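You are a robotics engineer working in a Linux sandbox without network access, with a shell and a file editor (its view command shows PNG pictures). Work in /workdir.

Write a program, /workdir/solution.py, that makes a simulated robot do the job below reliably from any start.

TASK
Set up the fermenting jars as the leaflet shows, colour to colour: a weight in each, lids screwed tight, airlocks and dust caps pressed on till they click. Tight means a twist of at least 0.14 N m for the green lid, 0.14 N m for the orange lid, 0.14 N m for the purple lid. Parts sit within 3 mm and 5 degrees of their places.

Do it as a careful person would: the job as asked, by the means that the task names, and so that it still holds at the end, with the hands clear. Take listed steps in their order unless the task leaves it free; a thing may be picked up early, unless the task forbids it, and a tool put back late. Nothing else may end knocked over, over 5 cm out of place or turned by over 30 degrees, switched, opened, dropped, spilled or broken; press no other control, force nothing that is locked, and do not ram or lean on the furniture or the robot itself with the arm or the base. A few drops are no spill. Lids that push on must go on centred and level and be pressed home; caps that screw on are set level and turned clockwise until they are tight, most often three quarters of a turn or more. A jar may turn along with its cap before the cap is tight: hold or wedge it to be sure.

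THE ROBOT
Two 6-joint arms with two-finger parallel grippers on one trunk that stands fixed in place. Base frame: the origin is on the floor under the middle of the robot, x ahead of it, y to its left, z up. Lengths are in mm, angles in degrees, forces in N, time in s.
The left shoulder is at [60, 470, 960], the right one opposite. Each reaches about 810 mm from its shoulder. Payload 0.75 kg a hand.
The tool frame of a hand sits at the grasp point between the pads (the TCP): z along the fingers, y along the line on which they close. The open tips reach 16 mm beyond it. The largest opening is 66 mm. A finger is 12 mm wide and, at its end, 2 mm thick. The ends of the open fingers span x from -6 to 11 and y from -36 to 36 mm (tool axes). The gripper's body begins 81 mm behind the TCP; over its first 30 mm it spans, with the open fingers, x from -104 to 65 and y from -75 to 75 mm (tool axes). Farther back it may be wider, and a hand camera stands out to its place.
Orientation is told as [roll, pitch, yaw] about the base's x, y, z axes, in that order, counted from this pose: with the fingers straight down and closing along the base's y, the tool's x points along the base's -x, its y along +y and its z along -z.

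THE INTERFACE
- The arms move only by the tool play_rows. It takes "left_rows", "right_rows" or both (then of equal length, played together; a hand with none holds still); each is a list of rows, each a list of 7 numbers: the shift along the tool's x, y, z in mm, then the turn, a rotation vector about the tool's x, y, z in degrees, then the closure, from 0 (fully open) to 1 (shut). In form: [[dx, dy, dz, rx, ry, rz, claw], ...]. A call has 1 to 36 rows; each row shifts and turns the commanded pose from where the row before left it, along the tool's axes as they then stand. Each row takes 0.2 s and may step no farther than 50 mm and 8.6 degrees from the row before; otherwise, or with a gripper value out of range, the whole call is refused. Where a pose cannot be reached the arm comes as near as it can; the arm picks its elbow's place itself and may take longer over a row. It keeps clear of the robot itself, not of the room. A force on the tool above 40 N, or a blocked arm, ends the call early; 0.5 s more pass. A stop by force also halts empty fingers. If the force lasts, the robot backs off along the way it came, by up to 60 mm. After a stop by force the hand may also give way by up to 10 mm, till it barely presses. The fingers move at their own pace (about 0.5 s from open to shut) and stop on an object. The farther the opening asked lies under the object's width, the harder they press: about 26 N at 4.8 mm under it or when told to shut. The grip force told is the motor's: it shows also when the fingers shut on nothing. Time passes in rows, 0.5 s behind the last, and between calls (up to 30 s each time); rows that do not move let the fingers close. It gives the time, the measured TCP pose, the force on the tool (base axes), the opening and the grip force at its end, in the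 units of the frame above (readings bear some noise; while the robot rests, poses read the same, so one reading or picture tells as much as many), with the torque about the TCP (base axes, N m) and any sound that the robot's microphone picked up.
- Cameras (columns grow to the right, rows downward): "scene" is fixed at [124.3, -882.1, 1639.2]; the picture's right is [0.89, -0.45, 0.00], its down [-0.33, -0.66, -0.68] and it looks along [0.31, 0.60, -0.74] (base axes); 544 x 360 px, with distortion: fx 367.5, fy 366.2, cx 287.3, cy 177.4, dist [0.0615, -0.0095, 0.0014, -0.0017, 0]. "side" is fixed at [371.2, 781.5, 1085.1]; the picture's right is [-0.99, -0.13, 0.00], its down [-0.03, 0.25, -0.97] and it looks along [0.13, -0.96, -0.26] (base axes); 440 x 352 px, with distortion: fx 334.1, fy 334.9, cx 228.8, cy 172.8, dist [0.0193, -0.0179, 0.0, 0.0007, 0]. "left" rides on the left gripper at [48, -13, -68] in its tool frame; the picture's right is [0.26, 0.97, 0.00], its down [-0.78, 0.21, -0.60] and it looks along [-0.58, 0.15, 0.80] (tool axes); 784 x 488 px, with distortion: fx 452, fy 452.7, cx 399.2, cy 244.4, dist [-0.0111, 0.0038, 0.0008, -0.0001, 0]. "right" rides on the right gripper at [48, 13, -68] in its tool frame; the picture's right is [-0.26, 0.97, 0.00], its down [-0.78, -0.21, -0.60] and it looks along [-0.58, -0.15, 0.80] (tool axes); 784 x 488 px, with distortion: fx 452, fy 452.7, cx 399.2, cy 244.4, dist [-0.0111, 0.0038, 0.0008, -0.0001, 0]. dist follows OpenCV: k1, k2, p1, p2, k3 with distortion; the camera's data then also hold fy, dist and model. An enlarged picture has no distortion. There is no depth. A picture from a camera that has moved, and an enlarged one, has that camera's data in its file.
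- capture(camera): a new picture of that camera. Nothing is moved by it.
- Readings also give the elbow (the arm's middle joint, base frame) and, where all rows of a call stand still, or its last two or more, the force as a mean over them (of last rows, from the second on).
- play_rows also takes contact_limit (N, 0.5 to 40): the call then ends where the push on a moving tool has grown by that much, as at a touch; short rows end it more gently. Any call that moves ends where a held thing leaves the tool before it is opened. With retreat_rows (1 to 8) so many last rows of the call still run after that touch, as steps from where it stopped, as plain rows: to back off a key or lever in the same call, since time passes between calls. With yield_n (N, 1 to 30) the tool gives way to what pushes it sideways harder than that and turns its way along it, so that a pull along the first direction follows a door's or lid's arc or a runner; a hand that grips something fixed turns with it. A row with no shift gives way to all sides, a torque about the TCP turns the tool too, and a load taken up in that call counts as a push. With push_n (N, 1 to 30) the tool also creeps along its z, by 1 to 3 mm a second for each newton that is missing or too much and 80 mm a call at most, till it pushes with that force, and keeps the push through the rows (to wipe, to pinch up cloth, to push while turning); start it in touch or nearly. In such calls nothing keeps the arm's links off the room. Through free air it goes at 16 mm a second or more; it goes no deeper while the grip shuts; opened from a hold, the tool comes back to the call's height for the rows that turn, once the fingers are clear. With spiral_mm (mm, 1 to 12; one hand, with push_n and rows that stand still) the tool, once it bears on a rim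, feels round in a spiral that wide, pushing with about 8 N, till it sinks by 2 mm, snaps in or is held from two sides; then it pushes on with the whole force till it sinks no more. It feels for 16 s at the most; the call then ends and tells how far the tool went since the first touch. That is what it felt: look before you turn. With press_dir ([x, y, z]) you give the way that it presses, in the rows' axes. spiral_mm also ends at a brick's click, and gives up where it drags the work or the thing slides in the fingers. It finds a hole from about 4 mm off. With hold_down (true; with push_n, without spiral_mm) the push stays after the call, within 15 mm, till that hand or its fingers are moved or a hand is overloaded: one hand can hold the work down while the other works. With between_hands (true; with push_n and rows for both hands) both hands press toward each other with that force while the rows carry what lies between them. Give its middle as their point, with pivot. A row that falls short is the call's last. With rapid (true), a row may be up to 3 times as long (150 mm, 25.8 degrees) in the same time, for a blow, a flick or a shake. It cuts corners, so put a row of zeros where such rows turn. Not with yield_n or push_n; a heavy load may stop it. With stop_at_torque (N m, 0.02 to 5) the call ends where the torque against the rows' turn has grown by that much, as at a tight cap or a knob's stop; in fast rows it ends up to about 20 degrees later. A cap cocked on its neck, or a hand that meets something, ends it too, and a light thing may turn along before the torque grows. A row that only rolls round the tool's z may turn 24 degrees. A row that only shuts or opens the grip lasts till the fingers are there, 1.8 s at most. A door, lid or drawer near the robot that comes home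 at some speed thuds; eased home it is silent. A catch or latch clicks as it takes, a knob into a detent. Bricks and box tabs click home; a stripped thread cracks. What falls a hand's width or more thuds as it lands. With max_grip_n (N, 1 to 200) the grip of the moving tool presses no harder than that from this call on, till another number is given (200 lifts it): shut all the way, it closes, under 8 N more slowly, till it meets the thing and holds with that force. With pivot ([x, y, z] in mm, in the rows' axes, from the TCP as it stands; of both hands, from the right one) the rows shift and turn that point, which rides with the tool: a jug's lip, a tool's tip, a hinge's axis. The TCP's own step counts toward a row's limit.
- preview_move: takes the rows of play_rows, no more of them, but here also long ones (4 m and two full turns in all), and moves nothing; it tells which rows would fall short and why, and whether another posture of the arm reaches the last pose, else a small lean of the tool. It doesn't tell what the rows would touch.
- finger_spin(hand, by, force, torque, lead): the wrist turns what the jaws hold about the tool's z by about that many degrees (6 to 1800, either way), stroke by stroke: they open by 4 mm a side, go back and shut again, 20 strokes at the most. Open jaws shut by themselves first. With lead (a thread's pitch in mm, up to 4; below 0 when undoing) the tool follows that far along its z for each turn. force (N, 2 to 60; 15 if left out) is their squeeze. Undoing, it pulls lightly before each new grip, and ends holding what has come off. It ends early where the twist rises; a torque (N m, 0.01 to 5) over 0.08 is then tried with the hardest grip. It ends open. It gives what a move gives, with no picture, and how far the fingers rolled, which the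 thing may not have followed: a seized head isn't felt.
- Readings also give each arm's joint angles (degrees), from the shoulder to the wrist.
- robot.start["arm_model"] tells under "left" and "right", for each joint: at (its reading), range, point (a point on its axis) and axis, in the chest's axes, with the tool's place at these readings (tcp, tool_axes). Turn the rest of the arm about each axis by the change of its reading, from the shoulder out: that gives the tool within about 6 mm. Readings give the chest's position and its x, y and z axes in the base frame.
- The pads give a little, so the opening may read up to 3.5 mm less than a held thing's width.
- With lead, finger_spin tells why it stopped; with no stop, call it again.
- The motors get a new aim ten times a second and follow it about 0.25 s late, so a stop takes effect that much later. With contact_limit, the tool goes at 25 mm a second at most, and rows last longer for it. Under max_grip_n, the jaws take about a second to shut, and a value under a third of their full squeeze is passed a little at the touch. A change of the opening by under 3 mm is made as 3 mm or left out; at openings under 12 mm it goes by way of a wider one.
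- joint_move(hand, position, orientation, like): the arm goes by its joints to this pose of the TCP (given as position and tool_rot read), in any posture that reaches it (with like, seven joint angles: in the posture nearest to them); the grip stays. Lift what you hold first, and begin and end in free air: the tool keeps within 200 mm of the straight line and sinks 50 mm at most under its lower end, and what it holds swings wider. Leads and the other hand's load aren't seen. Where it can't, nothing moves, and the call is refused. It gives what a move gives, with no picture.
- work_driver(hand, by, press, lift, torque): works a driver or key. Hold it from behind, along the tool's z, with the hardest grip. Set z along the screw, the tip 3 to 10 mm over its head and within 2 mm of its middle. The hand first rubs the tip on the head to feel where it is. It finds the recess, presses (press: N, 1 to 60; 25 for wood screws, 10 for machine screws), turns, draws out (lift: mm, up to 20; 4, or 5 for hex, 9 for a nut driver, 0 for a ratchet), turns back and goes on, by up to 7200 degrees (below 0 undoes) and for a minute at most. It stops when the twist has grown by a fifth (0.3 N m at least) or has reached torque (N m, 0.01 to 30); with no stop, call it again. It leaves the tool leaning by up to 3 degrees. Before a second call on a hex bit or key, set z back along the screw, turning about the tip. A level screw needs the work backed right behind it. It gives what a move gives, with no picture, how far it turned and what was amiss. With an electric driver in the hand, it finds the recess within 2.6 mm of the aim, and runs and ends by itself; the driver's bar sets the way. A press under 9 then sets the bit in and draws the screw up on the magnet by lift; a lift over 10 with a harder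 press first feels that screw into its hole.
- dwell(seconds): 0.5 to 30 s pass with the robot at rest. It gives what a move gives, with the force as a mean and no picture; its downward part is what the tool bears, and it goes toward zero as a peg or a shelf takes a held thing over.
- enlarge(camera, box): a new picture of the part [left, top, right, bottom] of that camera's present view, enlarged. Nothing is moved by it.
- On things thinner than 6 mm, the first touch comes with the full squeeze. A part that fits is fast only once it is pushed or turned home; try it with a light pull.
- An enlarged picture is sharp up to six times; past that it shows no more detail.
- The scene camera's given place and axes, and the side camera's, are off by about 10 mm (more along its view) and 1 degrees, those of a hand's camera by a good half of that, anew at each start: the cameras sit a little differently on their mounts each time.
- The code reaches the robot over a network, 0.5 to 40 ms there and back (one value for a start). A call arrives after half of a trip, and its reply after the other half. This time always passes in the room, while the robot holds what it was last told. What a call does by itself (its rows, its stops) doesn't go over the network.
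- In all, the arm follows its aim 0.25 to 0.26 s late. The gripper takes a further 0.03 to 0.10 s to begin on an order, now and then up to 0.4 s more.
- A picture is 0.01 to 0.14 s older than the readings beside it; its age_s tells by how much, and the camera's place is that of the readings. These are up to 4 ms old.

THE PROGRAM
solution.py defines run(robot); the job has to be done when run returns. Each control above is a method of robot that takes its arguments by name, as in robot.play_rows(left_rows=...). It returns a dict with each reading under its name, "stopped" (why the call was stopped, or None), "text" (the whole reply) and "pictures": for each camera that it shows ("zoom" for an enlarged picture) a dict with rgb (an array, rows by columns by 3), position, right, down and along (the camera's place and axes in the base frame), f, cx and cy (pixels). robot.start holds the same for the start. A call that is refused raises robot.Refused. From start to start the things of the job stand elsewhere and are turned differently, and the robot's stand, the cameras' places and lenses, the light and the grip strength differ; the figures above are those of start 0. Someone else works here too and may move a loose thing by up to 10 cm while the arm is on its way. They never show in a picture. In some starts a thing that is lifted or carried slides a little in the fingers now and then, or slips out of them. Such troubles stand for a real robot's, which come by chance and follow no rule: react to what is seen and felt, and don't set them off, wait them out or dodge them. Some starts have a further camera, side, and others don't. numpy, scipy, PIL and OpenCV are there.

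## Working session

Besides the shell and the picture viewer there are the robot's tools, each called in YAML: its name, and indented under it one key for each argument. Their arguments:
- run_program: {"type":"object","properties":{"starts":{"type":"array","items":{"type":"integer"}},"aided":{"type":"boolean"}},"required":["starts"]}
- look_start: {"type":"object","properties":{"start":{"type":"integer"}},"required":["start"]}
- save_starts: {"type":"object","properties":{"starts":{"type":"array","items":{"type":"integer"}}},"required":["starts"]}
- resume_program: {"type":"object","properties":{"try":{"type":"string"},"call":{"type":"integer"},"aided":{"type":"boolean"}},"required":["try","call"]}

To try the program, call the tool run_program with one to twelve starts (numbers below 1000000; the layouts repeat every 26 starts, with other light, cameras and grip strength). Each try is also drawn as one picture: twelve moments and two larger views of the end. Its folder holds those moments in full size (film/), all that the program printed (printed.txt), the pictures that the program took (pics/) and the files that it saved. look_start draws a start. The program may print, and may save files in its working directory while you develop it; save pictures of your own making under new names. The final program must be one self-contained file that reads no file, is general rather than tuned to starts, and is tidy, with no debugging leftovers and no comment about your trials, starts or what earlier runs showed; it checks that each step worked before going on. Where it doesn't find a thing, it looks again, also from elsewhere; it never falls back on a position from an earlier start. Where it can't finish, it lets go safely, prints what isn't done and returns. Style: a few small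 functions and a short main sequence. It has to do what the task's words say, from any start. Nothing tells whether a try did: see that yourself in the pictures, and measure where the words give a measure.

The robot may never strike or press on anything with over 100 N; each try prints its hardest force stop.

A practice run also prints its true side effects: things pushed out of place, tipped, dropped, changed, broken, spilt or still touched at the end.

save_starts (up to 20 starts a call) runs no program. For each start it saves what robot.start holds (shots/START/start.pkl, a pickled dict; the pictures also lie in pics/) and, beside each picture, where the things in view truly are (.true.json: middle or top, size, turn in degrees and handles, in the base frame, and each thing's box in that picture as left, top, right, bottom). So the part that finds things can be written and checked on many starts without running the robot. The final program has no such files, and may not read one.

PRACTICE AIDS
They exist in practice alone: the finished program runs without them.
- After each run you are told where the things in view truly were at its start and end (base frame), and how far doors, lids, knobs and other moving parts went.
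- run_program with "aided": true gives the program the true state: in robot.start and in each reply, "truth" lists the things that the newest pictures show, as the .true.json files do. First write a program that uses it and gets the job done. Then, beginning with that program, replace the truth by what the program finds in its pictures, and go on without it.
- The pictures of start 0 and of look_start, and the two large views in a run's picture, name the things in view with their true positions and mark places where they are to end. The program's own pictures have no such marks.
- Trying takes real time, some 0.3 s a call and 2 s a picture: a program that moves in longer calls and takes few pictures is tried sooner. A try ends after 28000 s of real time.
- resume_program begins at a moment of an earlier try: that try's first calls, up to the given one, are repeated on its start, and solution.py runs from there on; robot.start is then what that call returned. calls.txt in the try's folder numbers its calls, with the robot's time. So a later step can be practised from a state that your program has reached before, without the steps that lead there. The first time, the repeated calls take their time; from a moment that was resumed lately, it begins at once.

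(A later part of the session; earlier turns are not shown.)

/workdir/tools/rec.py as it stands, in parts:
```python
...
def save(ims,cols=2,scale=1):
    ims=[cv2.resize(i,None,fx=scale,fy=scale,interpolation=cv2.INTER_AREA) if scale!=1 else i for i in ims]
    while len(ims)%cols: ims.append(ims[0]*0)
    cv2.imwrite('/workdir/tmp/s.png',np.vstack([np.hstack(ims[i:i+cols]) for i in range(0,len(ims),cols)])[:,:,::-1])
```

run_program:
  starts: [268,230,231,232,233,234,235,236,237,238,239,240]

```text
start 268: the program ran to its end; ended at 1489 s after 829 calls; force stops 0; side effects: none; picture: runs/046_start268/film.png
truly, at the start (base frame, mm): jar holder middle [566.0, -145.0, 755.0], turned -89.0 degrees; cabbage jar middle [691.0, 223.0, 795.0], turned -91.0 degrees; pickle weight middle [465.0, -33.0, 753.0], turned -95.0 degrees; carrot jar middle [603.0, 180.0, 795.0], turned -58.0 degrees; pickle weight middle [461.0, -110.0, 753.0], turned -88.0 degrees; beetroot jar middle [605.0, 83.0, 795.0], turned -91.0 degrees; pickle weight middle [470.0, -197.0, 753.0], turned -74.0 degrees; green lid middle [405.0, -455.0, 754.0], turned -67.0 degrees; green airlock middle [757.0, -300.0, 782.0], turned -108.0 degrees; green dust cap middle [429.0, 202.0, 749.0], turned -65.0 degrees; orange lid middle [614.0, -346.0, 754.0], turned -90.0 degrees; orange airlock middle [737.0, -362.0, 782.0], turned -108.0 degrees; orange dust cap middle [348.0, -66.0, 749.0], turned -123.0 degrees; purple lid middle [357.0, -254.0, 754.0], turned -104.0 degrees; purple airlock middle [776.0, -238.0, 782.0], turned -108.0 degrees; purple dust cap middle [512.0, 147.0, 749.0], turned -80.0 degrees
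truly, at the end (base frame, mm): jar holder middle [567.0, -142.0, 755.0], turned -90.0 degrees; cabbage jar middle [566.0, -47.0, 801.0], turned 149.0 degrees; pickle weight middle [566.0, -238.0, 841.0], turned -109.0 degrees; carrot jar middle [565.0, -141.0, 801.0], turned 151.0 degrees; pickle weight middle [565.0, -141.0, 841.0], turned 44.0 degrees; beetroot jar middle [565.0, -238.0, 801.0], turned -161.0 degrees; pickle weight middle [565.0, -47.0, 841.0], turned -115.0 degrees; green lid middle [566.0, -47.0, 857.0], turned 84.0 degrees; green airlock middle [566.0, -47.0, 893.0], turned -53.0 degrees; green dust cap middle [566.0, -47.0, 925.0], turned -54.0 degrees; orange lid middle [565.0, -141.0, 857.0], turned 11.0 degrees; orange airlock middle [565.0, -141.0, 893.0], turned -64.0 degrees; orange dust cap middle [565.0, -141.0, 925.0], turned -69.0 degrees; purple lid middle [565.0, -238.0, 857.0], turned 74.0 degrees; purple airlock middle [565.0, -238.0, 893.0], turned -72.0 degrees; purple dust cap middle [565.0, -238.0, 925.0], turned -39.0 degrees
fit_one: the left arm was stopped: stopped in row 8 (left hand): the held thing left the tool; the commanded pose is now the measured one

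start 230: the program ran to its end; ended at 1232 s after 673 calls; force stops 0; side effects: none; picture: runs/046_start230/film.png
truly, at the start (base frame, mm): jar holder middle [632.0, -162.0, 755.0], turned -105.0 degrees; cabbage jar middle [537.0, 162.0, 795.0], turned -93.0 degrees; pickle weight middle [448.0, -67.0, 753.0], turned -60.0 degrees; carrot jar middle [658.0, 146.0, 795.0], turned -106.0 degrees; pickle weight middle [479.0, -138.0, 753.0], turned -105.0 degrees; beetroot jar middle [555.0, 63.0, 795.0], turned -86.0 degrees; pickle weight middle [460.0, -276.0, 753.0], turned -90.0 degrees; green lid middle [458.0, -498.0, 754.0], turned -90.0 degrees; green airlock middle [781.0, -433.0, 782.0], turned -93.0 degrees; green dust cap middle [519.0, 246.0, 749.0], turned -65.0 degrees; orange lid middle [571.0, -376.0, 754.0], turned -85.0 degrees; orange airlock middle [778.0, -498.0, 782.0], turned -93.0 degrees; orange dust cap middle [357.0, -23.0, 749.0], turned -97.0 degrees; purple lid middle [470.0, -367.0, 754.0], turned -54.0 degrees; purple airlock middle [785.0, -368.0, 782.0], turned -93.0 degrees; purple dust cap middle [417.0, 98.0, 749.0], turned -111.0 degrees
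truly, at the end (base frame, mm): jar holder middle [635.0, -151.0, 755.0], turned -105.0 degrees; cabbage jar middle [658.0, -59.0, 801.0], turned -135.0 degrees; pickle weight middle [609.0, -243.0, 841.0], turned 154.0 degrees; carrot jar middle [634.0, -151.0, 801.0], turned -126.0 degrees; pickle weight middle [633.0, -152.0, 841.0], turned -100.0 degrees; beetroot jar middle [609.0, -243.0, 801.0], turned -171.0 degrees; pickle weight middle [657.0, -60.0, 841.0], turned -79.0 degrees; green lid middle [658.0, -59.0, 857.0], turned 132.0 degrees; green airlock middle [658.0, -59.0, 893.0], turned -63.0 degrees; green dust cap middle [658.0, -59.0, 925.0], turned -106.0 degrees; orange lid middle [634.0, -151.0, 857.0], turned 108.0 degrees; orange airlock middle [634.0, -151.0, 893.0], turned -84.0 degrees; orange dust cap middle [634.0, -151.0, 925.0], turned -14.0 degrees; purple lid middle [609.0, -243.0, 857.0], turned 138.0 degrees; purple airlock middle [609.0, -243.0, 893.0], turned -97.0 degrees; purple dust cap middle [609.0, -243.0, 925.0], turned -103.0 degrees

start 231: the program ran to its end; ended at 1175 s after 642 calls; force stops 0; side effects: none; picture: runs/046_start231/film.png
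truly, at the start (base frame, mm): jar holder middle [626.0, -128.0, 755.0], turned -86.0 degrees; cabbage jar middle [547.0, 213.0, 795.0], turned -65.0 degrees; pickle weight middle [400.0, -123.0, 753.0], turned -84.0 degrees; carrot jar middle [664.0, 106.0, 795.0], turned -83.0 degrees; pickle weight middle [477.0, -73.0, 753.0], turned -93.0 degrees; beetroot jar middle [574.0, 83.0, 795.0], turned -112.0 degrees; pickle weight middle [479.0, -266.0, 753.0], turned -110.0 degrees; green lid middle [362.0, -361.0, 754.0], turned -89.0 degrees; green airlock middle [742.0, -427.0, 782.0], turned -53.0 degrees; green dust cap middle [371.0, 132.0, 749.0], turned -91.0 degrees; orange lid middle [604.0, -379.0, 754.0], turned -97.0 degrees; orange airlock middle [781.0, -479.0, 782.0], turned -53.0 degrees; orange dust cap middle [473.0, 53.0, 749.0], turned -96.0 degrees; purple lid middle [366.0, -270.0, 754.0], turned -72.0 degrees; purple airlock middle [703.0, -376.0, 782.0], turned -53.0 degrees; purple dust cap middle [467.0, 113.0, 749.0], turned -97.0 degrees
truly, at the end (base frame, mm): jar holder middle [627.0, -121.0, 755.0], turned -86.0 degrees; cabbage jar middle [620.0, -25.0, 801.0], turned -98.0 degrees; pickle weight middle [632.0, -217.0, 841.0], turned 144.0 degrees; carrot jar middle [626.0, -121.0, 801.0], turned -122.0 degrees; pickle weight middle [627.0, -120.0, 841.0], turned -94.0 degrees; beetroot jar middle [631.0, -216.0, 801.0], turned -156.0 degrees; pickle weight middle [619.0, -24.0, 841.0], turned -83.0 degrees; green lid middle [620.0, -25.0, 857.0], turned 86.0 degrees; green airlock middle [620.0, -25.0, 893.0], turned -2.0 degrees; green dust cap middle [620.0, -25.0, 925.0], turned -75.0 degrees; orange lid middle [626.0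, -121.0, 857.0], turned 128.0 degrees; orange airlock middle [626.0, -121.0, 893.0], turned -16.0 degrees; orange dust cap middle [626.0, -121.0, 925.0], turned -58.0 degrees; purple lid middle [631.0, -216.0, 857.0], turned 81.0 degrees; purple airlock middle [631.0, -216.0, 893.0], turned -17.0 degrees; purple dust cap middle [631.0, -216.0, 925.0], turned -77.0 degrees

start 232: the program ran to its end; ended at 1276 s after 710 calls; force stops 0; side effects: none; picture: runs/046_start232/film.png
truly, at the start (base frame, mm): jar holder middle [561.0, -150.0, 755.0], turned -88.0 degrees; cabbage jar middle [585.0, 229.0, 795.0], turned -117.0 degrees; pickle weight middle [441.0, -80.0, 753.0], turned -91.0 degrees; carrot jar middle [690.0, 146.0, 795.0], turned -83.0 degrees; pickle weight middle [433.0, -155.0, 753.0], turned -74.0 degrees; beetroot jar middle [600.0, 105.0, 795.0], turned -64.0 degrees; pickle weight middle [465.0, -283.0, 753.0], turned -89.0 degrees; green lid middle [447.0, -487.0, 754.0], turned -91.0 degrees; green airlock middle [703.0, -324.0, 782.0], turned -62.0 degrees; green dust cap middle [379.0, 122.0, 749.0], turned -79.0 degrees; orange lid middle [568.0, -408.0, 754.0], turned -67.0 degrees; orange airlock middle [735.0, -381.0, 782.0], turned -62.0 degrees; orange dust cap middle [455.0, 38.0, 749.0], turned -95.0 degrees; purple lid middle [469.0, -402.0, 754.0], turned -89.0 degrees; purple airlock middle [672.0, -266.0, 782.0], turned -62.0 degrees; purple dust cap middle [341.0, -1.0, 749.0], turned -68.0 degrees
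truly, at the end (base frame, mm): jar holder middle [562.0, -145.0, 755.0], turned -88.0 degrees; cabbage jar middle [557.0, -50.0, 801.0], turned -179.0 degrees; pickle weight middle [561.0, -144.0, 841.0], turned -170.0 degrees; carrot jar middle [561.0, -144.0, 801.0], turned -167.0 degrees; pickle weight middle [565.0, -239.0, 841.0], turned 178.0 degrees; beetroot jar middle [565.0, -240.0, 801.0], turned -125.0 degrees; pickle weight middle [557.0, -50.0, 841.0], turned -86.0 degrees; green lid middle [557.0, -50.0, 857.0], turned 69.0 degrees; green airlock middle [557.0, -50.0, 893.0], turned -24.0 degrees; green dust cap middle [557.0, -50.0, 925.0], turned -54.0 degrees; orange lid middle [561.0, -144.0, 857.0], turned 153.0 degrees; orange airlock middle [561.0, -144.0, 893.0], turned -14.0 degrees; orange dust cap middle [561.0, -144.0, 925.0], turned -66.0 degrees; purple lid middle [565.0, -240.0, 857.0], turned 123.0 degrees; purple airlock middle [565.0, -240.0, 893.0], turned -19.0 degrees; purple dust cap middle [565.0, -240.0, 925.0], turned -21.0 degrees

start 233: the program ran to its end; ended at 1426 s after 800 calls; force stops 0; side effects: none; picture: runs/046_start233/film.png
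truly, at the start (base frame, mm): jar holder middle [599.0, -166.0, 755.0], turned -102.0 degrees; cabbage jar middle [548.0, 212.0, 795.0], turned -94.0 degrees; pickle weight middle [443.0, -62.0, 753.0], turned -89.0 degrees; carrot jar middle [662.0, 133.0, 795.0], turned -92.0 degrees; pickle weight middle [440.0, -154.0, 753.0], turned -105.0 degrees; beetroot jar middle [560.0, 83.0, 795.0], turned -70.0 degrees; pickle weight middle [431.0, -241.0, 753.0], turned -78.0 degrees; green lid middle [420.0, -472.0, 754.0], turned -118.0 degrees; green airlock middle [758.0, -455.0, 782.0], turned -90.0 degrees; green dust cap middle [394.0, 98.0, 749.0], turned -108.0 degrees; orange lid middle [629.0, -405.0, 754.0], turned -109.0 degrees; orange airlock middle [758.0, -520.0, 782.0], turned -90.0 degrees; orange dust cap middle [449.0, 18.0, 749.0], turned -65.0 degrees; purple lid middle [443.0, -381.0, 754.0], turned -85.0 degrees; purple airlock middle [759.0, -390.0, 782.0], turned -90.0 degrees; purple dust cap middle [460.0, 95.0, 749.0], turned -86.0 degrees
truly, at the end (base frame, mm): jar holder middle [600.0, -161.0, 755.0], turned -103.0 degrees; cabbage jar middle [620.0, -68.0, 801.0], turned -165.0 degrees; pickle weight middle [599.0, -162.0, 841.0], turned 149.0 degrees; carrot jar middle [599.0, -162.0, 801.0], turned 160.0 degrees; pickle weight middle [578.0, -255.0, 841.0], turned 109.0 degrees; beetroot jar middle [578.0, -255.0, 801.0], turned -140.0 degrees; pickle weight middle [619.0, -67.0, 841.0], turned -69.0 degrees; green lid middle [620.0, -68.0, 857.0], turned 84.0 degrees; green airlock middle [620.0, -68.0, 893.0], turned -57.0 degrees; green dust cap middle [620.0, -68.0, 925.0], turned -88.0 degrees; orange lid middle [599.0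, -162.0, 857.0], turned 91.0 degrees; orange airlock middle [599.0, -162.0, 893.0], turned -58.0 degrees; orange dust cap middle [599.0, -162.0, 925.0], turned -8.0 degrees; purple lid middle [578.0, -255.0, 857.0], turned 112.0 degrees; purple airlock middle [578.0, -255.0, 893.0], turned -87.0 degrees; purple dust cap middle [578.0, -255.0, 925.0], turned -71.0 degrees
fit_one: the fingers don't hold the weight for the purple jar as they should

start 234: the program ran to its end; ended at 1298 s after 699 calls; force stops 0; side effects: none; picture: runs/046_start234/film.png
truly, at the start (base frame, mm): jar holder middle [630.0, -124.0, 755.0], turned -107.0 degrees; cabbage jar middle [565.0, 229.0, 795.0], turned -80.0 degrees; pickle weight middle [418.0, -69.0, 753.0], turned -51.0 degrees; carrot jar middle [675.0, 144.0, 795.0], turned -87.0 degrees; pickle weight middle [467.0, -158.0, 753.0], turned -87.0 degrees; beetroot jar middle [534.0, 90.0, 795.0], turned -90.0 degrees; pickle weight middle [465.0, -228.0, 753.0], turned -92.0 degrees; green lid middle [449.0, -486.0, 754.0], turned -115.0 degrees; green airlock middle [759.0, -417.0, 782.0], turned -68.0 degrees; green dust cap middle [398.0, 204.0, 749.0], turned -70.0 degrees; orange lid middle [609.0, -334.0, 754.0], turned -91.0 degrees; orange airlock middle [783.0, -477.0, 782.0], turned -68.0 degrees; orange dust cap middle [369.0, 23.0, 749.0], turned -109.0 degrees; purple lid middle [388.0, -296.0, 754.0], turned -103.0 degrees; purple airlock middle [735.0, -356.0, 782.0], turned -68.0 degrees; purple dust cap middle [400.0, 89.0, 749.0], turned -69.0 degrees
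truly, at the end (base frame, mm): jar holder middle [627.0, -109.0, 755.0], turned -107.0 degrees; cabbage jar middle [654.0, -16.0, 801.0], turned -138.0 degrees; pickle weight middle [597.0, -200.0, 841.0], turned -178.0 degrees; carrot jar middle [626.0, -107.0, 801.0], turned 166.0 degrees; pickle weight middle [626.0, -108.0, 841.0], turned 162.0 degrees; beetroot jar middle [597.0, -200.0, 801.0], turned -119.0 degrees; pickle weight middle [653.0, -16.0, 841.0], turned -72.0 degrees; green lid middle [654.0, -16.0, 857.0], turned 99.0 degrees; green airlock middle [654.0, -16.0, 893.0], turned -51.0 degrees; green dust cap middle [654.0, -16.0, 925.0], turned -73.0 degrees; orange lid middle [626.0, -107.0, 857.0], turned 102.0 degrees; orange airlock middle [626.0, -107.0, 893.0], turned -53.0 degrees; orange dust cap middle [626.0, -107.0, 925.0], turned -51.0 degrees; purple lid middle [597.0, -200.0, 857.0], turned 76.0 degrees; purple airlock middle [597.0, -200.0, 893.0], turned -50.0 degrees; purple dust cap middle [597.0, -200.0, 925.0], turned -111.0 degrees

start 235: the program ran to its end; ended at 1370 s after 762 calls; force stops 0; side effects: none; picture: runs/046_start235/film.png
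truly, at the start (base frame, mm): jar holder middle [600.0, -42.0, 755.0], turned -104.0 degrees; cabbage jar middle [565.0, 274.0, 795.0], turned -106.0 degrees; pickle weight middle [441.0, 40.0, 753.0], turned -57.0 degrees; carrot jar middle [689.0, 214.0, 795.0], turned -75.0 degrees; pickle weight middle [440.0, -68.0, 753.0], turned -90.0 degrees; beetroot jar middle [540.0, 164.0, 795.0], turned -84.0 degrees; pickle weight middle [428.0, -139.0, 753.0], turned -97.0 degrees; green lid middle [461.0, -374.0, 754.0], turned -113.0 degrees; green airlock middle [691.0, -379.0, 782.0], turned -125.0 degrees; green dust cap middle [354.0, 280.0, 749.0], turned -67.0 degrees; orange lid middle [549.0, -294.0, 754.0], turned -93.0 degrees; orange airlock middle [654.0, -432.0, 782.0], turned -125.0 degrees; orange dust cap middle [434.0, 145.0, 749.0], turned -118.0 degrees; purple lid middle [414.0, -260.0, 754.0], turned -121.0 degrees; purple airlock middle [729.0, -326.0, 782.0], turned -125.0 degrees; purple dust cap middle [346.0, 130.0, 749.0], turned -96.0 degrees
truly, at the end (base frame, mm): jar holder middle [599.0, -42.0, 755.0], turned -104.0 degrees; cabbage jar middle [621.0, 50.0, 801.0], turned 151.0 degrees; pickle weight middle [573.0, -134.0, 841.0], turned -93.0 degrees; carrot jar middle [597.0, -43.0, 801.0], turned -166.0 degrees; pickle weight middle [621.0, 51.0, 841.0], turned 123.0 degrees; beetroot jar middle [574.0, -135.0, 801.0], turned -172.0 degrees; pickle weight middle [597.0, -42.0, 841.0], turned 109.0 degrees; green lid middle [621.0, 50.0, 857.0], turned 36.0 degrees; green airlock middle [621.0, 50.0, 893.0], turned -109.0 degrees; green dust cap middle [621.0, 50.0, 925.0], turned -52.0 degrees; orange lid middle [597.0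, -43.0, 857.0], turned 99.0 degrees; orange airlock middle [597.0, -43.0, 893.0], turned -90.0 degrees; orange dust cap middle [597.0, -43.0, 925.0], turned -161.0 degrees; purple lid middle [574.0, -135.0, 857.0], turned 99.0 degrees; purple airlock middle [574.0, -135.0, 893.0], turned -116.0 degrees; purple dust cap middle [574.0, -135.0, 925.0], turned -84.0 degrees

start 236: the program ran to its end; ended at 1238 s after 685 calls; force stops 0; side effects: none; picture: runs/046_start236/film.png
truly, at the start (base frame, mm): jar holder middle [592.0, -162.0, 755.0], turned -92.0 degrees; cabbage jar middle [546.0, 211.0, 795.0], turned -98.0 degrees; pickle weight middle [453.0, -28.0, 753.0], turned -111.0 degrees; carrot jar middle [648.0, 175.0, 795.0], turned -120.0 degrees; pickle weight middle [457.0, -145.0, 753.0], turned -63.0 degrees; beetroot jar middle [545.0, 75.0, 795.0], turned -72.0 degrees; pickle weight middle [485.0, -276.0, 753.0], turned -115.0 degrees; green lid middle [521.0, -496.0, 754.0], turned -84.0 degrees; green airlock middle [705.0, -451.0, 782.0], turned -125.0 degrees; green dust cap middle [468.0, 213.0, 749.0], turned -125.0 degrees; orange lid middle [558.0, -410.0, 754.0], turned -101.0 degrees; orange airlock middle [668.0, -504.0, 782.0], turned -125.0 degrees; orange dust cap middle [409.0, 53.0, 749.0], turned -98.0 degrees; purple lid middle [386.0, -339.0, 754.0], turned -62.0 degrees; purple airlock middle [742.0, -398.0, 782.0], turned -125.0 degrees; purple dust cap middle [342.0, 41.0, 749.0], turned -115.0 degrees
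truly, at the end (base frame, mm): jar holder middle [591.0, -157.0, 755.0], turned -93.0 degrees; cabbage jar middle [594.0, -62.0, 801.0], turned -140.0 degrees; pickle weight middle [585.0, -253.0, 841.0], turned 88.0 degrees; carrot jar middle [590.0, -156.0, 801.0], turned -122.0 degrees; pickle weight middle [589.0, -155.0, 841.0], turned 173.0 degrees; beetroot jar middle [585.0, -253.0, 801.0], turned -154.0 degrees; pickle weight middle [594.0, -60.0, 841.0], turned -98.0 degrees; green lid middle [594.0, -62.0, 857.0], turned 149.0 degrees; green airlock middle [594.0, -62.0, 893.0], turned -104.0 degrees; green dust cap middle [594.0, -62.0, 925.0], turned -150.0 degrees; orange lid middle [590.0, -156.0, 857.0], turned 106.0 degrees; orange airlock middle [590.0, -156.0, 893.0], turned -67.0 degrees; orange dust cap middle [590.0, -156.0, 925.0], turned -61.0 degrees; purple lid middle [585.0, -253.0, 857.0], turned 109.0 degrees; purple airlock middle [585.0, -253.0, 893.0], turned -90.0 degrees; purple dust cap middle [585.0, -253.0, 925.0], turned -87.0 degrees

start 237: the program ran to its end; ended at 1321 s after 755 calls; force stops 0; side effects: none; picture: runs/046_start237/film.png
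truly, at the start (base frame, mm): jar holder middle [613.0, -135.0, 755.0], turned -80.0 degrees; cabbage jar middle [548.0, 200.0, 795.0], turned -75.0 degrees; pickle weight middle [468.0, -49.0, 753.0], turned -99.0 degrees; carrot jar middle [681.0, 177.0, 795.0], turned -97.0 degrees; pickle weight middle [436.0, -133.0, 753.0], turned -83.0 degrees; beetroot jar middle [568.0, 107.0, 795.0], turned -96.0 degrees; pickle weight middle [428.0, -234.0, 753.0], turned -85.0 degrees; green lid middle [491.0, -505.0, 754.0], turned -96.0 degrees; green airlock middle [714.0, -403.0, 782.0], turned -112.0 degrees; green dust cap middle [402.0, 164.0, 749.0], turned -65.0 degrees; orange lid middle [603.0, -396.0, 754.0], turned -91.0 degrees; orange airlock middle [690.0, -464.0, 782.0], turned -112.0 degrees; orange dust cap middle [426.0, 48.0, 749.0], turned -109.0 degrees; purple lid middle [434.0, -313.0, 754.0], turned -97.0 degrees; purple airlock middle [738.0, -343.0, 782.0], turned -112.0 degrees; purple dust cap middle [483.0, 126.0, 749.0], turned -89.0 degrees
truly, at the end (base frame, mm): jar holder middle [614.0, -130.0, 755.0], turned -80.0 degrees; cabbage jar middle [596.0, -36.0, 801.0], turned -107.0 degrees; pickle weight middle [630.0, -225.0, 841.0], turned 168.0 degrees; carrot jar middle [613.0, -130.0, 801.0], turned -136.0 degrees; pickle weight middle [614.0, -129.0, 841.0], turned 164.0 degrees; beetroot jar middle [630.0, -224.0, 801.0], turned -167.0 degrees; pickle weight middle [595.0, -37.0, 841.0], turned -45.0 degrees; green lid middle [596.0, -36.0, 857.0], turned 129.0 degrees; green airlock middle [596.0, -36.0, 893.0], turned -29.0 degrees; green dust cap middle [596.0, -36.0, 925.0], turned -37.0 degrees; orange lid middle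 [613.0, -130.0, 857.0], turned 120.0 degrees; orange airlock middle [613.0, -130.0, 893.0], turned -49.0 degrees; orange dust cap middle [613.0, -130.0, 925.0], turned -49.0 degrees; purple lid middle [630.0, -224.0, 857.0], turned 113.0 degrees; purple airlock middle [630.0, -224.0, 893.0], turned -60.0 degrees; purple dust cap middle [630.0, -224.0, 925.0], turned -44.0 degrees

start 238: the program ran to its end; ended at 1346 s after 729 calls; force stops 0; side effects: none; picture: runs/046_start238/film.png
truly, at the start (base frame, mm): jar holder middle [626.0, -133.0, 755.0], turned -87.0 degrees; cabbage jar middle [611.0, 226.0, 795.0], turned -71.0 degrees; pickle weight middle [463.0, -42.0, 753.0], turned -80.0 degrees; carrot jar middle [651.0, 100.0, 795.0], turned -90.0 degrees; pickle weight middle [473.0, -149.0, 753.0], turned -76.0 degrees; beetroot jar middle [544.0, 123.0, 795.0], turned -113.0 degrees; pickle weight middle [407.0, -147.0, 753.0], turned -79.0 degrees; green lid middle [366.0, -389.0, 754.0], turned -68.0 degrees; green airlock middle [672.0, -428.0, 782.0], turned -109.0 degrees; green dust cap middle [386.0, 174.0, 749.0], turned -97.0 degrees; orange lid middle [564.0, -351.0, 754.0], turned -78.0 degrees; orange airlock middle [650.0, -490.0, 782.0], turned -109.0 degrees; orange dust cap middle [394.0, 41.0, 749.0], turned -113.0 degrees; purple lid middle [421.0, -254.0, 754.0], turned -74.0 degrees; purple airlock middle [693.0, -367.0, 782.0], turned -109.0 degrees; purple dust cap middle [450.0, 163.0, 749.0], turned -95.0 degrees
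truly, at the end (base frame, mm): jar holder middle [626.0, -127.0, 755.0], turned -88.0 degrees; cabbage jar middle [622.0, -31.0, 801.0], turned -160.0 degrees; pickle weight middle [628.0, -222.0, 841.0], turned 152.0 degrees; carrot jar middle [626.0, -128.0, 801.0], turned -128.0 degrees; pickle weight middle [626.0, -128.0, 841.0], turned -90.0 degrees; beetroot jar middle [629.0, -222.0, 801.0], turned -128.0 degrees; pickle weight middle [623.0, -31.0, 841.0], turned -107.0 degrees; green lid middle [622.0, -31.0, 857.0], turned 109.0 degrees; green airlock middle [622.0, -31.0, 893.0], turned -110.0 degrees; green dust cap middle [622.0, -31.0, 925.0], turned -87.0 degrees; orange lid middle [626.0, -128.0, 857.0], turned 141.0 degrees; orange airlock middle [626.0, -128.0, 893.0], turned -59.0 degrees; orange dust cap middle [626.0, -128.0, 925.0], turned -139.0 degrees; purple lid middle [629.0, -222.0, 857.0], turned 153.0 degrees; purple airlock middle [629.0, -222.0, 893.0], turned -70.0 degrees; purple dust cap middle [629.0, -222.0, 925.0], turned -140.0 degrees

start 239: the program ran to its end; ended at 1273 s after 711 calls; force stops 0; side effects: none; picture: runs/046_start239/film.png
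truly, at the start (base frame, mm): jar holder middle [574.0, -119.0, 755.0], turned -86.0 degrees; cabbage jar middle [558.0, 228.0, 795.0], turned -82.0 degrees; pickle weight middle [424.0, -56.0, 753.0], turned -64.0 degrees; carrot jar middle [674.0, 182.0, 795.0], turned -62.0 degrees; pickle weight middle [456.0, -141.0, 753.0], turned -108.0 degrees; beetroot jar middle [559.0, 105.0, 795.0], turned -101.0 degrees; pickle weight middle [456.0, -248.0, 753.0], turned -83.0 degrees; green lid middle [392.0, -442.0, 754.0], turned -128.0 degrees; green airlock middle [699.0, -460.0, 782.0], turned -52.0 degrees; green dust cap middle [355.0, 121.0, 749.0], turned -128.0 degrees; orange lid middle [558.0, -410.0, 754.0], turned -74.0 degrees; orange airlock middle [739.0, -512.0, 782.0], turned -52.0 degrees; orange dust cap middle [396.0, 45.0, 749.0], turned -62.0 degrees; purple lid middle [442.0, -334.0, 754.0], turned -94.0 degrees; purple airlock middle [660.0, -409.0, 782.0], turned -52.0 degrees; purple dust cap middle [480.0, 124.0, 749.0], turned -108.0 degrees
truly, at the end (base frame, mm): jar holder middle [573.0, -113.0, 755.0], turned -86.0 degrees; cabbage jar middle [565.0, -17.0, 801.0], turned -119.0 degrees; pickle weight middle [579.0, -209.0, 841.0], turned -176.0 degrees; carrot jar middle [572.0, -113.0, 801.0], turned -73.0 degrees; pickle weight middle [571.0, -113.0, 841.0], turned 139.0 degrees; beetroot jar middle [578.0, -209.0, 801.0], turned -157.0 degrees; pickle weight middle [566.0, -18.0, 841.0], turned -41.0 degrees; green lid middle [565.0, -17.0, 857.0], turned 103.0 degrees; green airlock middle [565.0, -17.0, 893.0], turned 42.0 degrees; green dust cap middle [565.0, -17.0, 925.0], turned -111.0 degrees; orange lid middle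 [572.0, -113.0, 857.0], turned 152.0 degrees; orange airlock middle [572.0, -113.0, 893.0], turned 0.0 degrees; orange dust cap middle [572.0, -113.0, 925.0], turned 12.0 degrees; purple lid middle [578.0, -209.0, 857.0], turned 104.0 degrees; purple airlock middle [578.0, -209.0, 893.0], turned -15.0 degrees; purple dust cap middle [578.0, -209.0, 925.0], turned -90.0 degrees

start 240: the program ran to its end; ended at 1503 s after 816 calls; force stops 0; side effects: none; picture: runs/046_start240/film.png
truly, at the start (base frame, mm): jar holder middle [631.0, -133.0, 755.0], turned -75.0 degrees; cabbage jar middle [683.0, 229.0, 795.0], turned -107.0 degrees; pickle weight middle [476.0, -60.0, 753.0], turned -81.0 degrees; carrot jar middle [572.0, 193.0, 795.0], turned -74.0 degrees; pickle weight middle [466.0, -154.0, 753.0], turned -88.0 degrees; beetroot jar middle [669.0, 103.0, 795.0], turned -71.0 degrees; pickle weight middle [469.0, -261.0, 753.0], turned -88.0 degrees; green lid middle [384.0, -423.0, 754.0], turned -88.0 degrees; green airlock middle [762.0, -439.0, 782.0], turned -111.0 degrees; green dust cap middle [350.0, 170.0, 749.0], turned -71.0 degrees; orange lid middle [564.0, -375.0, 754.0], turned -110.0 degrees; orange airlock middle [739.0, -500.0, 782.0], turned -111.0 degrees; orange dust cap middle [364.0, 4.0, 749.0], turned -94.0 degrees; purple lid middle [348.0, -249.0, 754.0], turned -70.0 degrees; purple airlock middle [785.0, -378.0, 782.0], turned -111.0 degrees; purple dust cap middle [392.0, 73.0, 749.0], turned -120.0 degrees
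truly, at the end (base frame, mm): jar holder middle [632.0, -129.0, 755.0], turned -75.0 degrees; cabbage jar middle [606.0, -37.0, 801.0], turned -168.0 degrees; pickle weight middle [632.0, -126.0, 841.0], turned -50.0 degrees; carrot jar middle [631.0, -128.0, 801.0], turned -84.0 degrees; pickle weight middle [656.0, -222.0, 841.0], turned -97.0 degrees; beetroot jar middle [656.0, -222.0, 801.0], turned -133.0 degrees; pickle weight middle [605.0, -37.0, 841.0], turned -65.0 degrees; green lid middle [606.0, -37.0, 857.0], turned 124.0 degrees; green airlock middle [606.0, -37.0, 893.0], turned -41.0 degrees; green dust cap middle [606.0, -37.0, 925.0], turned -26.0 degrees; orange lid middle [631.0, -128.0, 857.0], turned 116.0 degrees; orange airlock middle [631.0, -128.0, 893.0], turned -43.0 degrees; orange dust cap middle [631.0, -128.0, 925.0], turned -23.0 degrees; purple lid middle [656.0, -222.0, 857.0], turned -151.0 degrees; purple airlock middle [656.0, -222.0, 893.0], turned -79.0 degrees; purple dust cap middle [656.0, -222.0, 925.0], turned -70.0 degrees
fit_one: the holder has been moved
fit_one: the left arm was stopped: stopped in row 7 (left hand): the held thing left the tool; the commanded pose is now the measured one
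```

```bash
cd /workdir && cmp solution.py bak/final_046.py && echo same && ls runs/046_start268 && for s in 268 230 231 232 233 234 235 236 237 238 239 240; do echo "== $s"; cat runs/046_start$s/printed.txt | cut -c1-200; done; head -5 runs/046_start240/calls.txt | cut -c1-300
```

```text
same
calls.txt
film
film.png
pics
printed.txt
solution.py
== 268
fit_one: the left arm was stopped: stopped in row 8 (left hand): the held thing left the tool; the commanded pose is now the measured one
== 230
== 231
== 232
== 233
fit_one: the fingers don't hold the weight for the purple jar as they should
== 234
== 235
== 236
== 237
== 238
== 239
== 240
fit_one: the holder has been moved
fit_one: the left arm was stopped: stopped in row 7 (left hand): the held thing left the tool; the commanded pose is now the measured one
1 1.6 s joint_move
2 3.0 s joint_move
3 7.6 s play_rows
4 8.4 s joint_move
5 8.4 s capture
```

View /workdir/runs/046_start240/film.png

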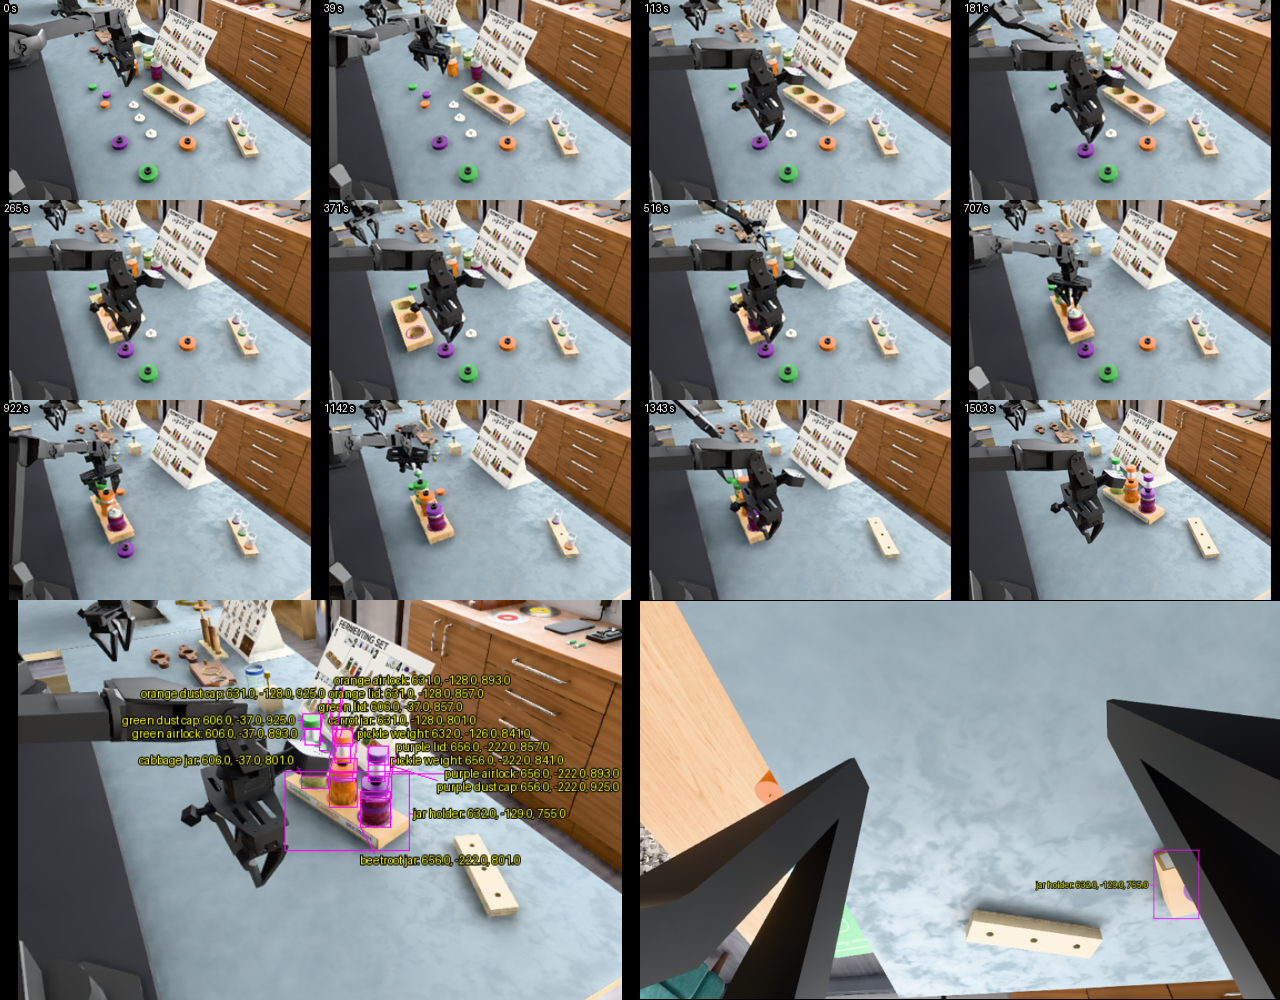

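```bash
cd /workdir && for s in 268 240 233; do echo "== $s"; grep -n -i "left the tool\|stopp" runs/046_start$s/calls.txt | head -20 | cut -c1-200; done; ls runs/046_start268/pics | head -5; ls runs/046_start268/pics | wc -l; cat tools/fsheet.py | head -40; grep -n "def screw\|def tighten\|stop_at_torque\|snap" solution.py
```

```text
== 268
== 240
== 233
000_left.json
000_left.png
000_right.json
000_right.png
000_scene.json
216
# fsheet.py RUN call call ... : pictures of a FINAL run by call number
import sys,os,glob
from PIL import Image,ImageDraw
run='/workdir/runs/'+sys.argv[1]
calls=[int(l.split()[0]) for l in open(run+'/calls.txt') if 'capture' in l]
P=sorted((p for p in glob.glob(run+'/pics/*.png') if not os.path.basename(p).startswith('000_')),key=lambda p:int(os.path.basename(p).split('_')[0]))
assert len(P)==len(calls),(len(P),len(calls))
M=dict(zip(calls,P)); a,b=map(int,sys.argv[2].split('-')); sel=[c for c in calls if a<=c<=b][:6]
s=Image.new('RGB',(1568,488*((len(sel)+1)//2)))
for i,c in enumerate(sel):
    m=Image.open(M[c]).convert('RGB'); ImageDraw.Draw(m).text((5,5),f'{c} {os.path.basename(M[c])}',fill=(255,255,0)); s.paste(m,((i%2)*784,(i//2)*488))
s.save('/workdir/tmp/s.png'); print([(c,os.path.basename(M[c])) for c in sel])
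295:        reply = self.robot.play_rows(**{self.side + "_rows": [[0, 0, 0, 0, 0, 1, 1]] * degrees}, stop_at_torque=torque)
1335:        if "snap" not in arm.heard:
1337:    if "snap" not in arm.heard:
1380:def screw(bench, lid):
```

View /workdir/runs/046_start268/film.png

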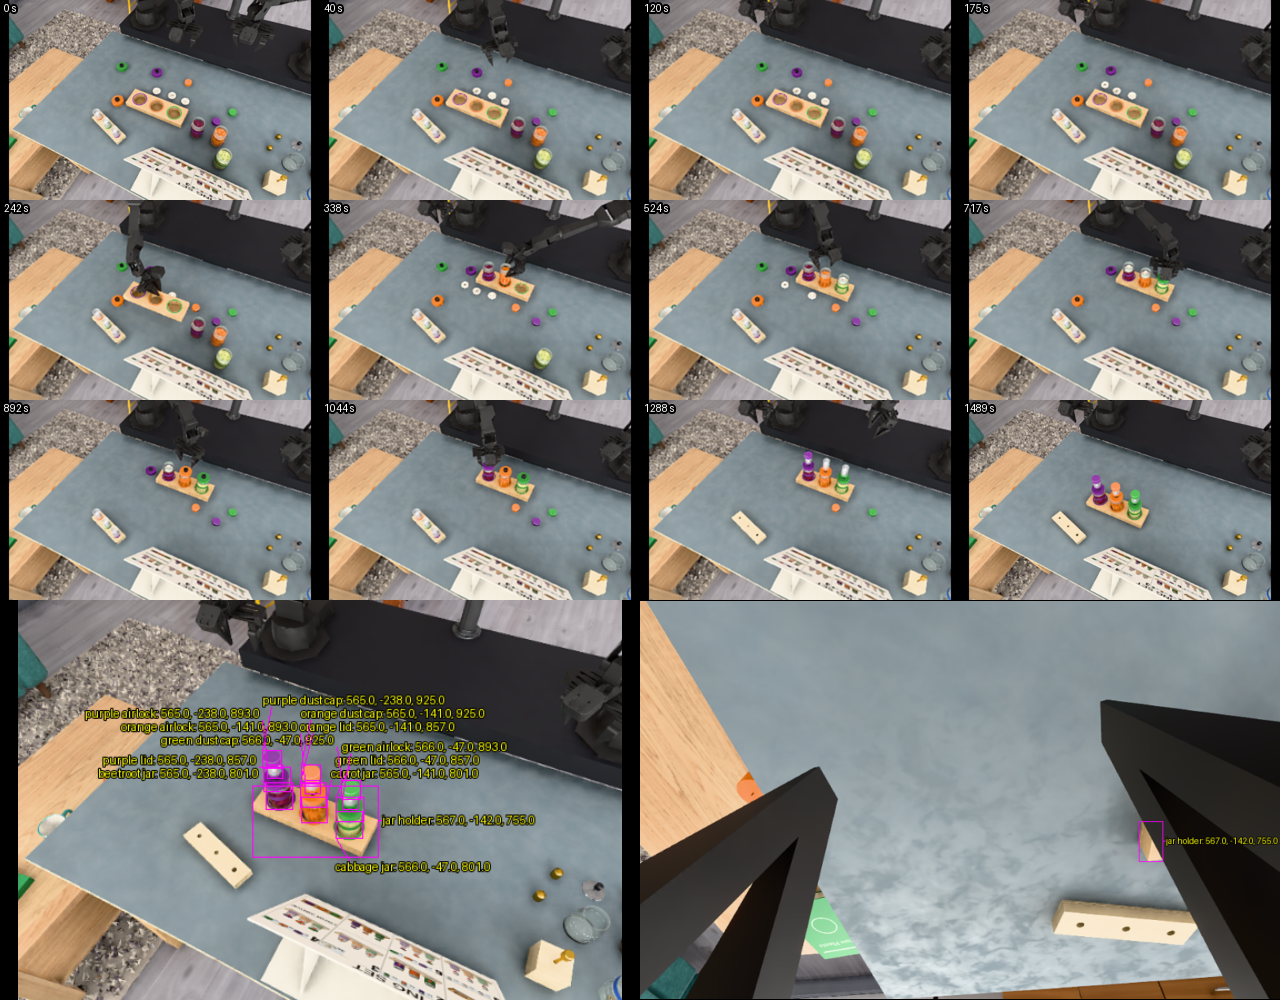

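View /workdir/runs/046_start233/film.png

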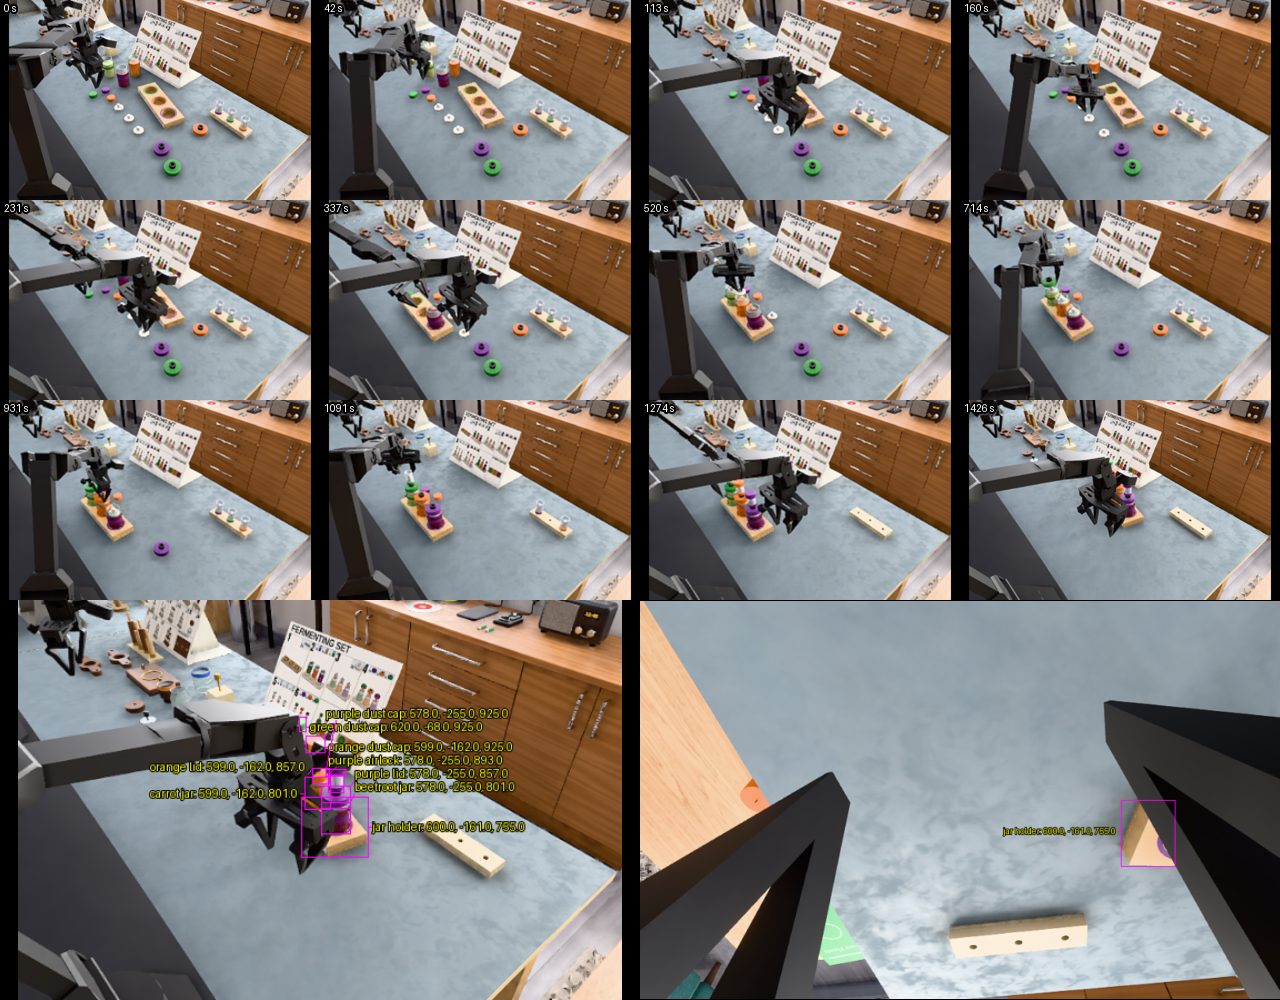

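```bash
cd /workdir && sed -n 1380,1425p solution.py; echo ...; sed -n '/^def run/,$p' solution.py; echo; grep -n -i "start [0-9]\|trial\|debug\|earlier run\|TODO\|open(\|pickle\.\|truth\|imwrite\|\.save(" solution.py; head -25 solution.py; python3 -m pyflakes solution.py 2>&1 | head; ls runs/046_start268/pics | grep left | tr '\n' ' '; echo; ls runs/046_start240/pics | grep left | tr '\n' ' '
```

```text
def screw(bench, lid):
    if not any(stroke(bench, bench.arms[1], lid, height) for height in (7, 4, 2, 2, 2)):
        raise Trouble(f"the {lid} doesn't get tight")


def shove(arm, poses):
    """Pushes through the poses, making up for the arm's give with more force."""
    force = np.zeros(3)
    for pose in poses:
        arm.move(pose, force=force)
        levers = arm.jacobian(arm.q)[:2]
        give = levers / np.degrees(STIFFNESS) @ levers.T * 1000   # mm per N
        force[:2] += 0.5 * np.linalg.solve(give, (pose - arm.pose)[:2, 3])
        force *= 20 / max(norm(force), 20)
    arm.follow([arm.q])


def push(bench, way, turn):
    """Pushes the holder along one of its axes with the tips of the open fingers, turning it evenly as it goes.

    It goes as far as an arm reaches, and tells whether that was any way at all.
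    """
    holder, ahead, options = bench.holder, way / norm(way), []
    places = [holder.pose @ upright(rot(UP * turn * part / 2) @ way * part, turn * part)
              for part in np.linspace(0, 1, int(norm(way) / 12) + 2)]
    for arm, tilt in product(bench.arms_for(HOLDER), (45, 50, 40, 55, 36)):
        axes = attitude(azimuth_of(ahead), tilt)
        hand = frame(UP * 29 - ahead * (np.abs(ahead[:2]) @ HOLDER_HALF + 13), axes)
        before = holder.pose @ shifted(hand, -8 * ahead)
        free = lambda pose: arm.joints(pose, reach=597) is not None and clearance([pose], WIDEST, bench.fixtures) > 0
        options.append((arm, list(takewhile(free, [raised(before, 30), before, *(place @ hand for place in places)]))))
    arm, poses = max(options, key=lambda option: len(option[1]))
    if len(poses) < 4:
        return False
    arm.opening = WIDEST
    bench.go(arm, arm.joints(poses[0]))
    arm.move(poses[1], step=8)
    shove(arm, poses[2:])
    holder.put(places[len(poses) - 3], None)
    arm.move(backed(arm.pose, 25), step=12)
    return True


# ---------------------------------------------------------------- the steps of the job

def park(bench, part, away_from=()):
...
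def run(robot):
    bench = Bench(robot)
    try:
        attempt(bench, Bench.survey)
        attempt(bench, bring_holder)
        for part in bench.parts:
            attempt(bench, fit_one, part.kind)
        attempt(bench, slide_back)
    except Trouble:
        left = [str(part) for part in bench.parts if not part.done]
        print("Not done:", ", ".join(left + ["holder back in its place"]))
        with suppress(Trouble):
            free_hand(bench)
    with suppress(Trouble):
        attempt(bench, Bench.withdraw)

"""Sets up three fermenting jars as their leaflet shows.

The hand cameras find the parts and, in the same pictures, the errors of the arms. The lids have
to be turned by a hand that points straight down, which the arms can't do where the holder
stands; so the empty holder is brought near, filled step by step and slid back to its place.
Lengths are in mm, angles in degrees, forces in N.
"""
from contextlib import suppress
from dataclasses import dataclass, field, replace
from itertools import islice, product, takewhile

import cv2
import numpy as np
from scipy.spatial.transform import Rotation

TABLE = 740.0
UP = np.array([0.0, 0.0, 1.0])
FINGERS_DOWN = np.diag([-1.0, 1.0, -1.0])


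class Trouble(Exception):
    """A step did not go as it should."""


# ---------------------------------------------------------------- geometry
python3.13: No module named pyflakes
000_left.json 000_left.png 039_left.json 039_left.png 042_left.json 042_left.png 046_left.json 046_left.png 049_left.json 049_left.png 053_left.json 053_left.png 057_left.json 057_left.png 060_left.json 060_left.png 064_left.json 064_left.png 068_left.json 068_left.png 113_left.json 113_left.png 120_left.json 120_left.png 139_left.json 139_left.png 142_left.json 142_left.png 173_left.json 173_left.png 176_left.json 176_left.png 185_left.json 185_left.png 196_left.json 196_left.png 199_left.json 199_left.png 202_left.json 202_left.png 211_left.json 211_left.png 226_left.json 226_left.png 229_left.json 229_left.png 233_left.json 233_left.png 243_left.json 243_left.png 247_left.json 247_left.png 250_left.json 250_left.png 253_left.json 253_left.png 262_left.json 262_left.png 271_left.json 271_left.png 714_left.json 714_left.png 718_left.json 718_left.png 727_left.json 727_left.png 745_left.json 745_left.png 765_left.json 765_left.png 768_left.json 768_left.png 775_left.json 775_left.png 791_left.json 791_left.png 808_left.json 808_left.png 812_left.json 812_left.png 819_left.json 819_left.png 831_left.json 831_left.png 846_left.json 846_left.png 
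000_left.json 000_left.png 039_left.json 039_left.png 042_left.json 042_left.png 046_left.json 046_left.png 049_left.json 049_left.png 053_left.json 053_left.png 056_left.json 056_left.png 060_left.json 060_left.png 063_left.json 063_left.png 090_left.json 090_left.png 098_left.json 098_left.png 110_left.json 110_left.png 118_left.json 118_left.png 139_left.json 139_left.png 142_left.json 142_left.png 171_left.json 171_left.png 175_left.json 175_left.png 178_left.json 178_left.png 191_left.json 191_left.png 204_left.json 204_left.png 207_left.json 207_left.png 221_left.json 221_left.png 225_left.json 225_left.png 252_left.json 252_left.png 255_left.json 255_left.png 277_left.json 277_left.png 280_left.json 280_left.png 283_left.json 283_left.png 292_left.json 292_left.png 302_left.json 302_left.png 305_left.json 305_left.png 308_left.json 308_left.png 317_left.json 317_left.png 325_left.json 325_left.png 329_left.json 329_left.png 332_left.json 332_left.png 340_left.json 340_left.png 348_left.json 348_left.png 730_left.json 730_left.png 734_left.json 734_left.png 741_left.json 741_left.png 752_left.json 752_left.png 755_left.json 755_left.png 761_left.json 761_left.png 773_left.json 773_left.png 776_left.json 776_left.png 783_left.json 783_left.png 799_left.json 799_left.png 816_left.json 816_left.png 
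```

```bash
cd /workdir && python3 - <<'E'
from PIL import Image, ImageDraw
import glob,os
for run,rng in (('046_start268',[(180,275),(710,850)]),('046_start240',[(200,350),(725,820)])):
    P=[p for p in sorted(glob.glob(f'runs/{run}/pics/*_left.png')) if any(a<=int(os.path.basename(p)[:3])<=b for a,b in rng)]
    w,h=314,195; n=5
    s=Image.new('RGB',(w*n,h*((len(P)+n-1)//n)))
    for i,p in enumerate(P):
        m=Image.open(p).convert('RGB').resize((w,h)); ImageDraw.Draw(m).text((4,4),os.path.basename(p),fill=(255,255,0)); s.paste(m,((i%n)*w,(i//n)*h))
    s.save(f'tmp/left_{run}.png')
E
sed -n 1340,1379p solution.py
```

```text
def let_be(arm, on):
    """Notes that the held thing has come to rest on another or on the table."""
    thing, arm.held, arm.load = arm.held, None, 0
    if thing.fallen:
        thing.put(lying(apply(thing.pose, UP * JAR.height / 2), yaw_of(thing.pose @ inv(ON_ITS_SIDE))), None)
    else:
        thing.put(upright([*thing.at[:2], thing.kind.home_z if on else thing.kind.rest_z], yaw_of(thing.pose)), on)


def release(arm, on):
    """Takes the push off, lets the held thing go where it stands and draws the hand back."""
    thing, arm.load = arm.held, 0
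    arm.follow([arm.q], rest=1)
    let_be(arm, on)
    arm.grip(thing.kind.opening)
    if thing.kind is LID and on:   # rolling frees a fingertip that is caught on its rim
        arm.follow(swing(arm.q, np.r_[arm.q[:5], arm.q[5] - np.copysign(18, arm.q[5])]))
    arm.move(clear_of(arm, thing.kind, arm.pose), step=12)


def stroke(bench, arm, lid, height):
    """Turns the lid, which is so far from home, by most of a turn or till it is tight; tells whether it is.

    Pressing down keeps the jar from turning along. The fingers bear a hard press only briefly before they slide.
    """
    def joints(rise, roll):
        pose = reachable(arm, [hand_on(LID, np.r_[lid.seat[:2], LID.home_z + rise], 0, 0)])
        return np.r_[arm.joints(pose)[:5], min(roll, 165)]

    start, snug, tight = joints(height, -165), False, False
    grasp(bench, arm, lid, arm.tool(start), start)
    while not tight and arm.q[5] < 155 and height > -4:
        arm.follow([joints(height - 0.3, arm.q[5] + (0 if snug else 30))], force=-(20 if snug else 12) * UP)
        tight = snug and arm.wring(TIGHT)
        snug, height = arm.twist > SNUG, apply(arm.pose, PAD)[2] - LID.grip_z - LID.home_z
    release(arm, lid.target)
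    return tight
```

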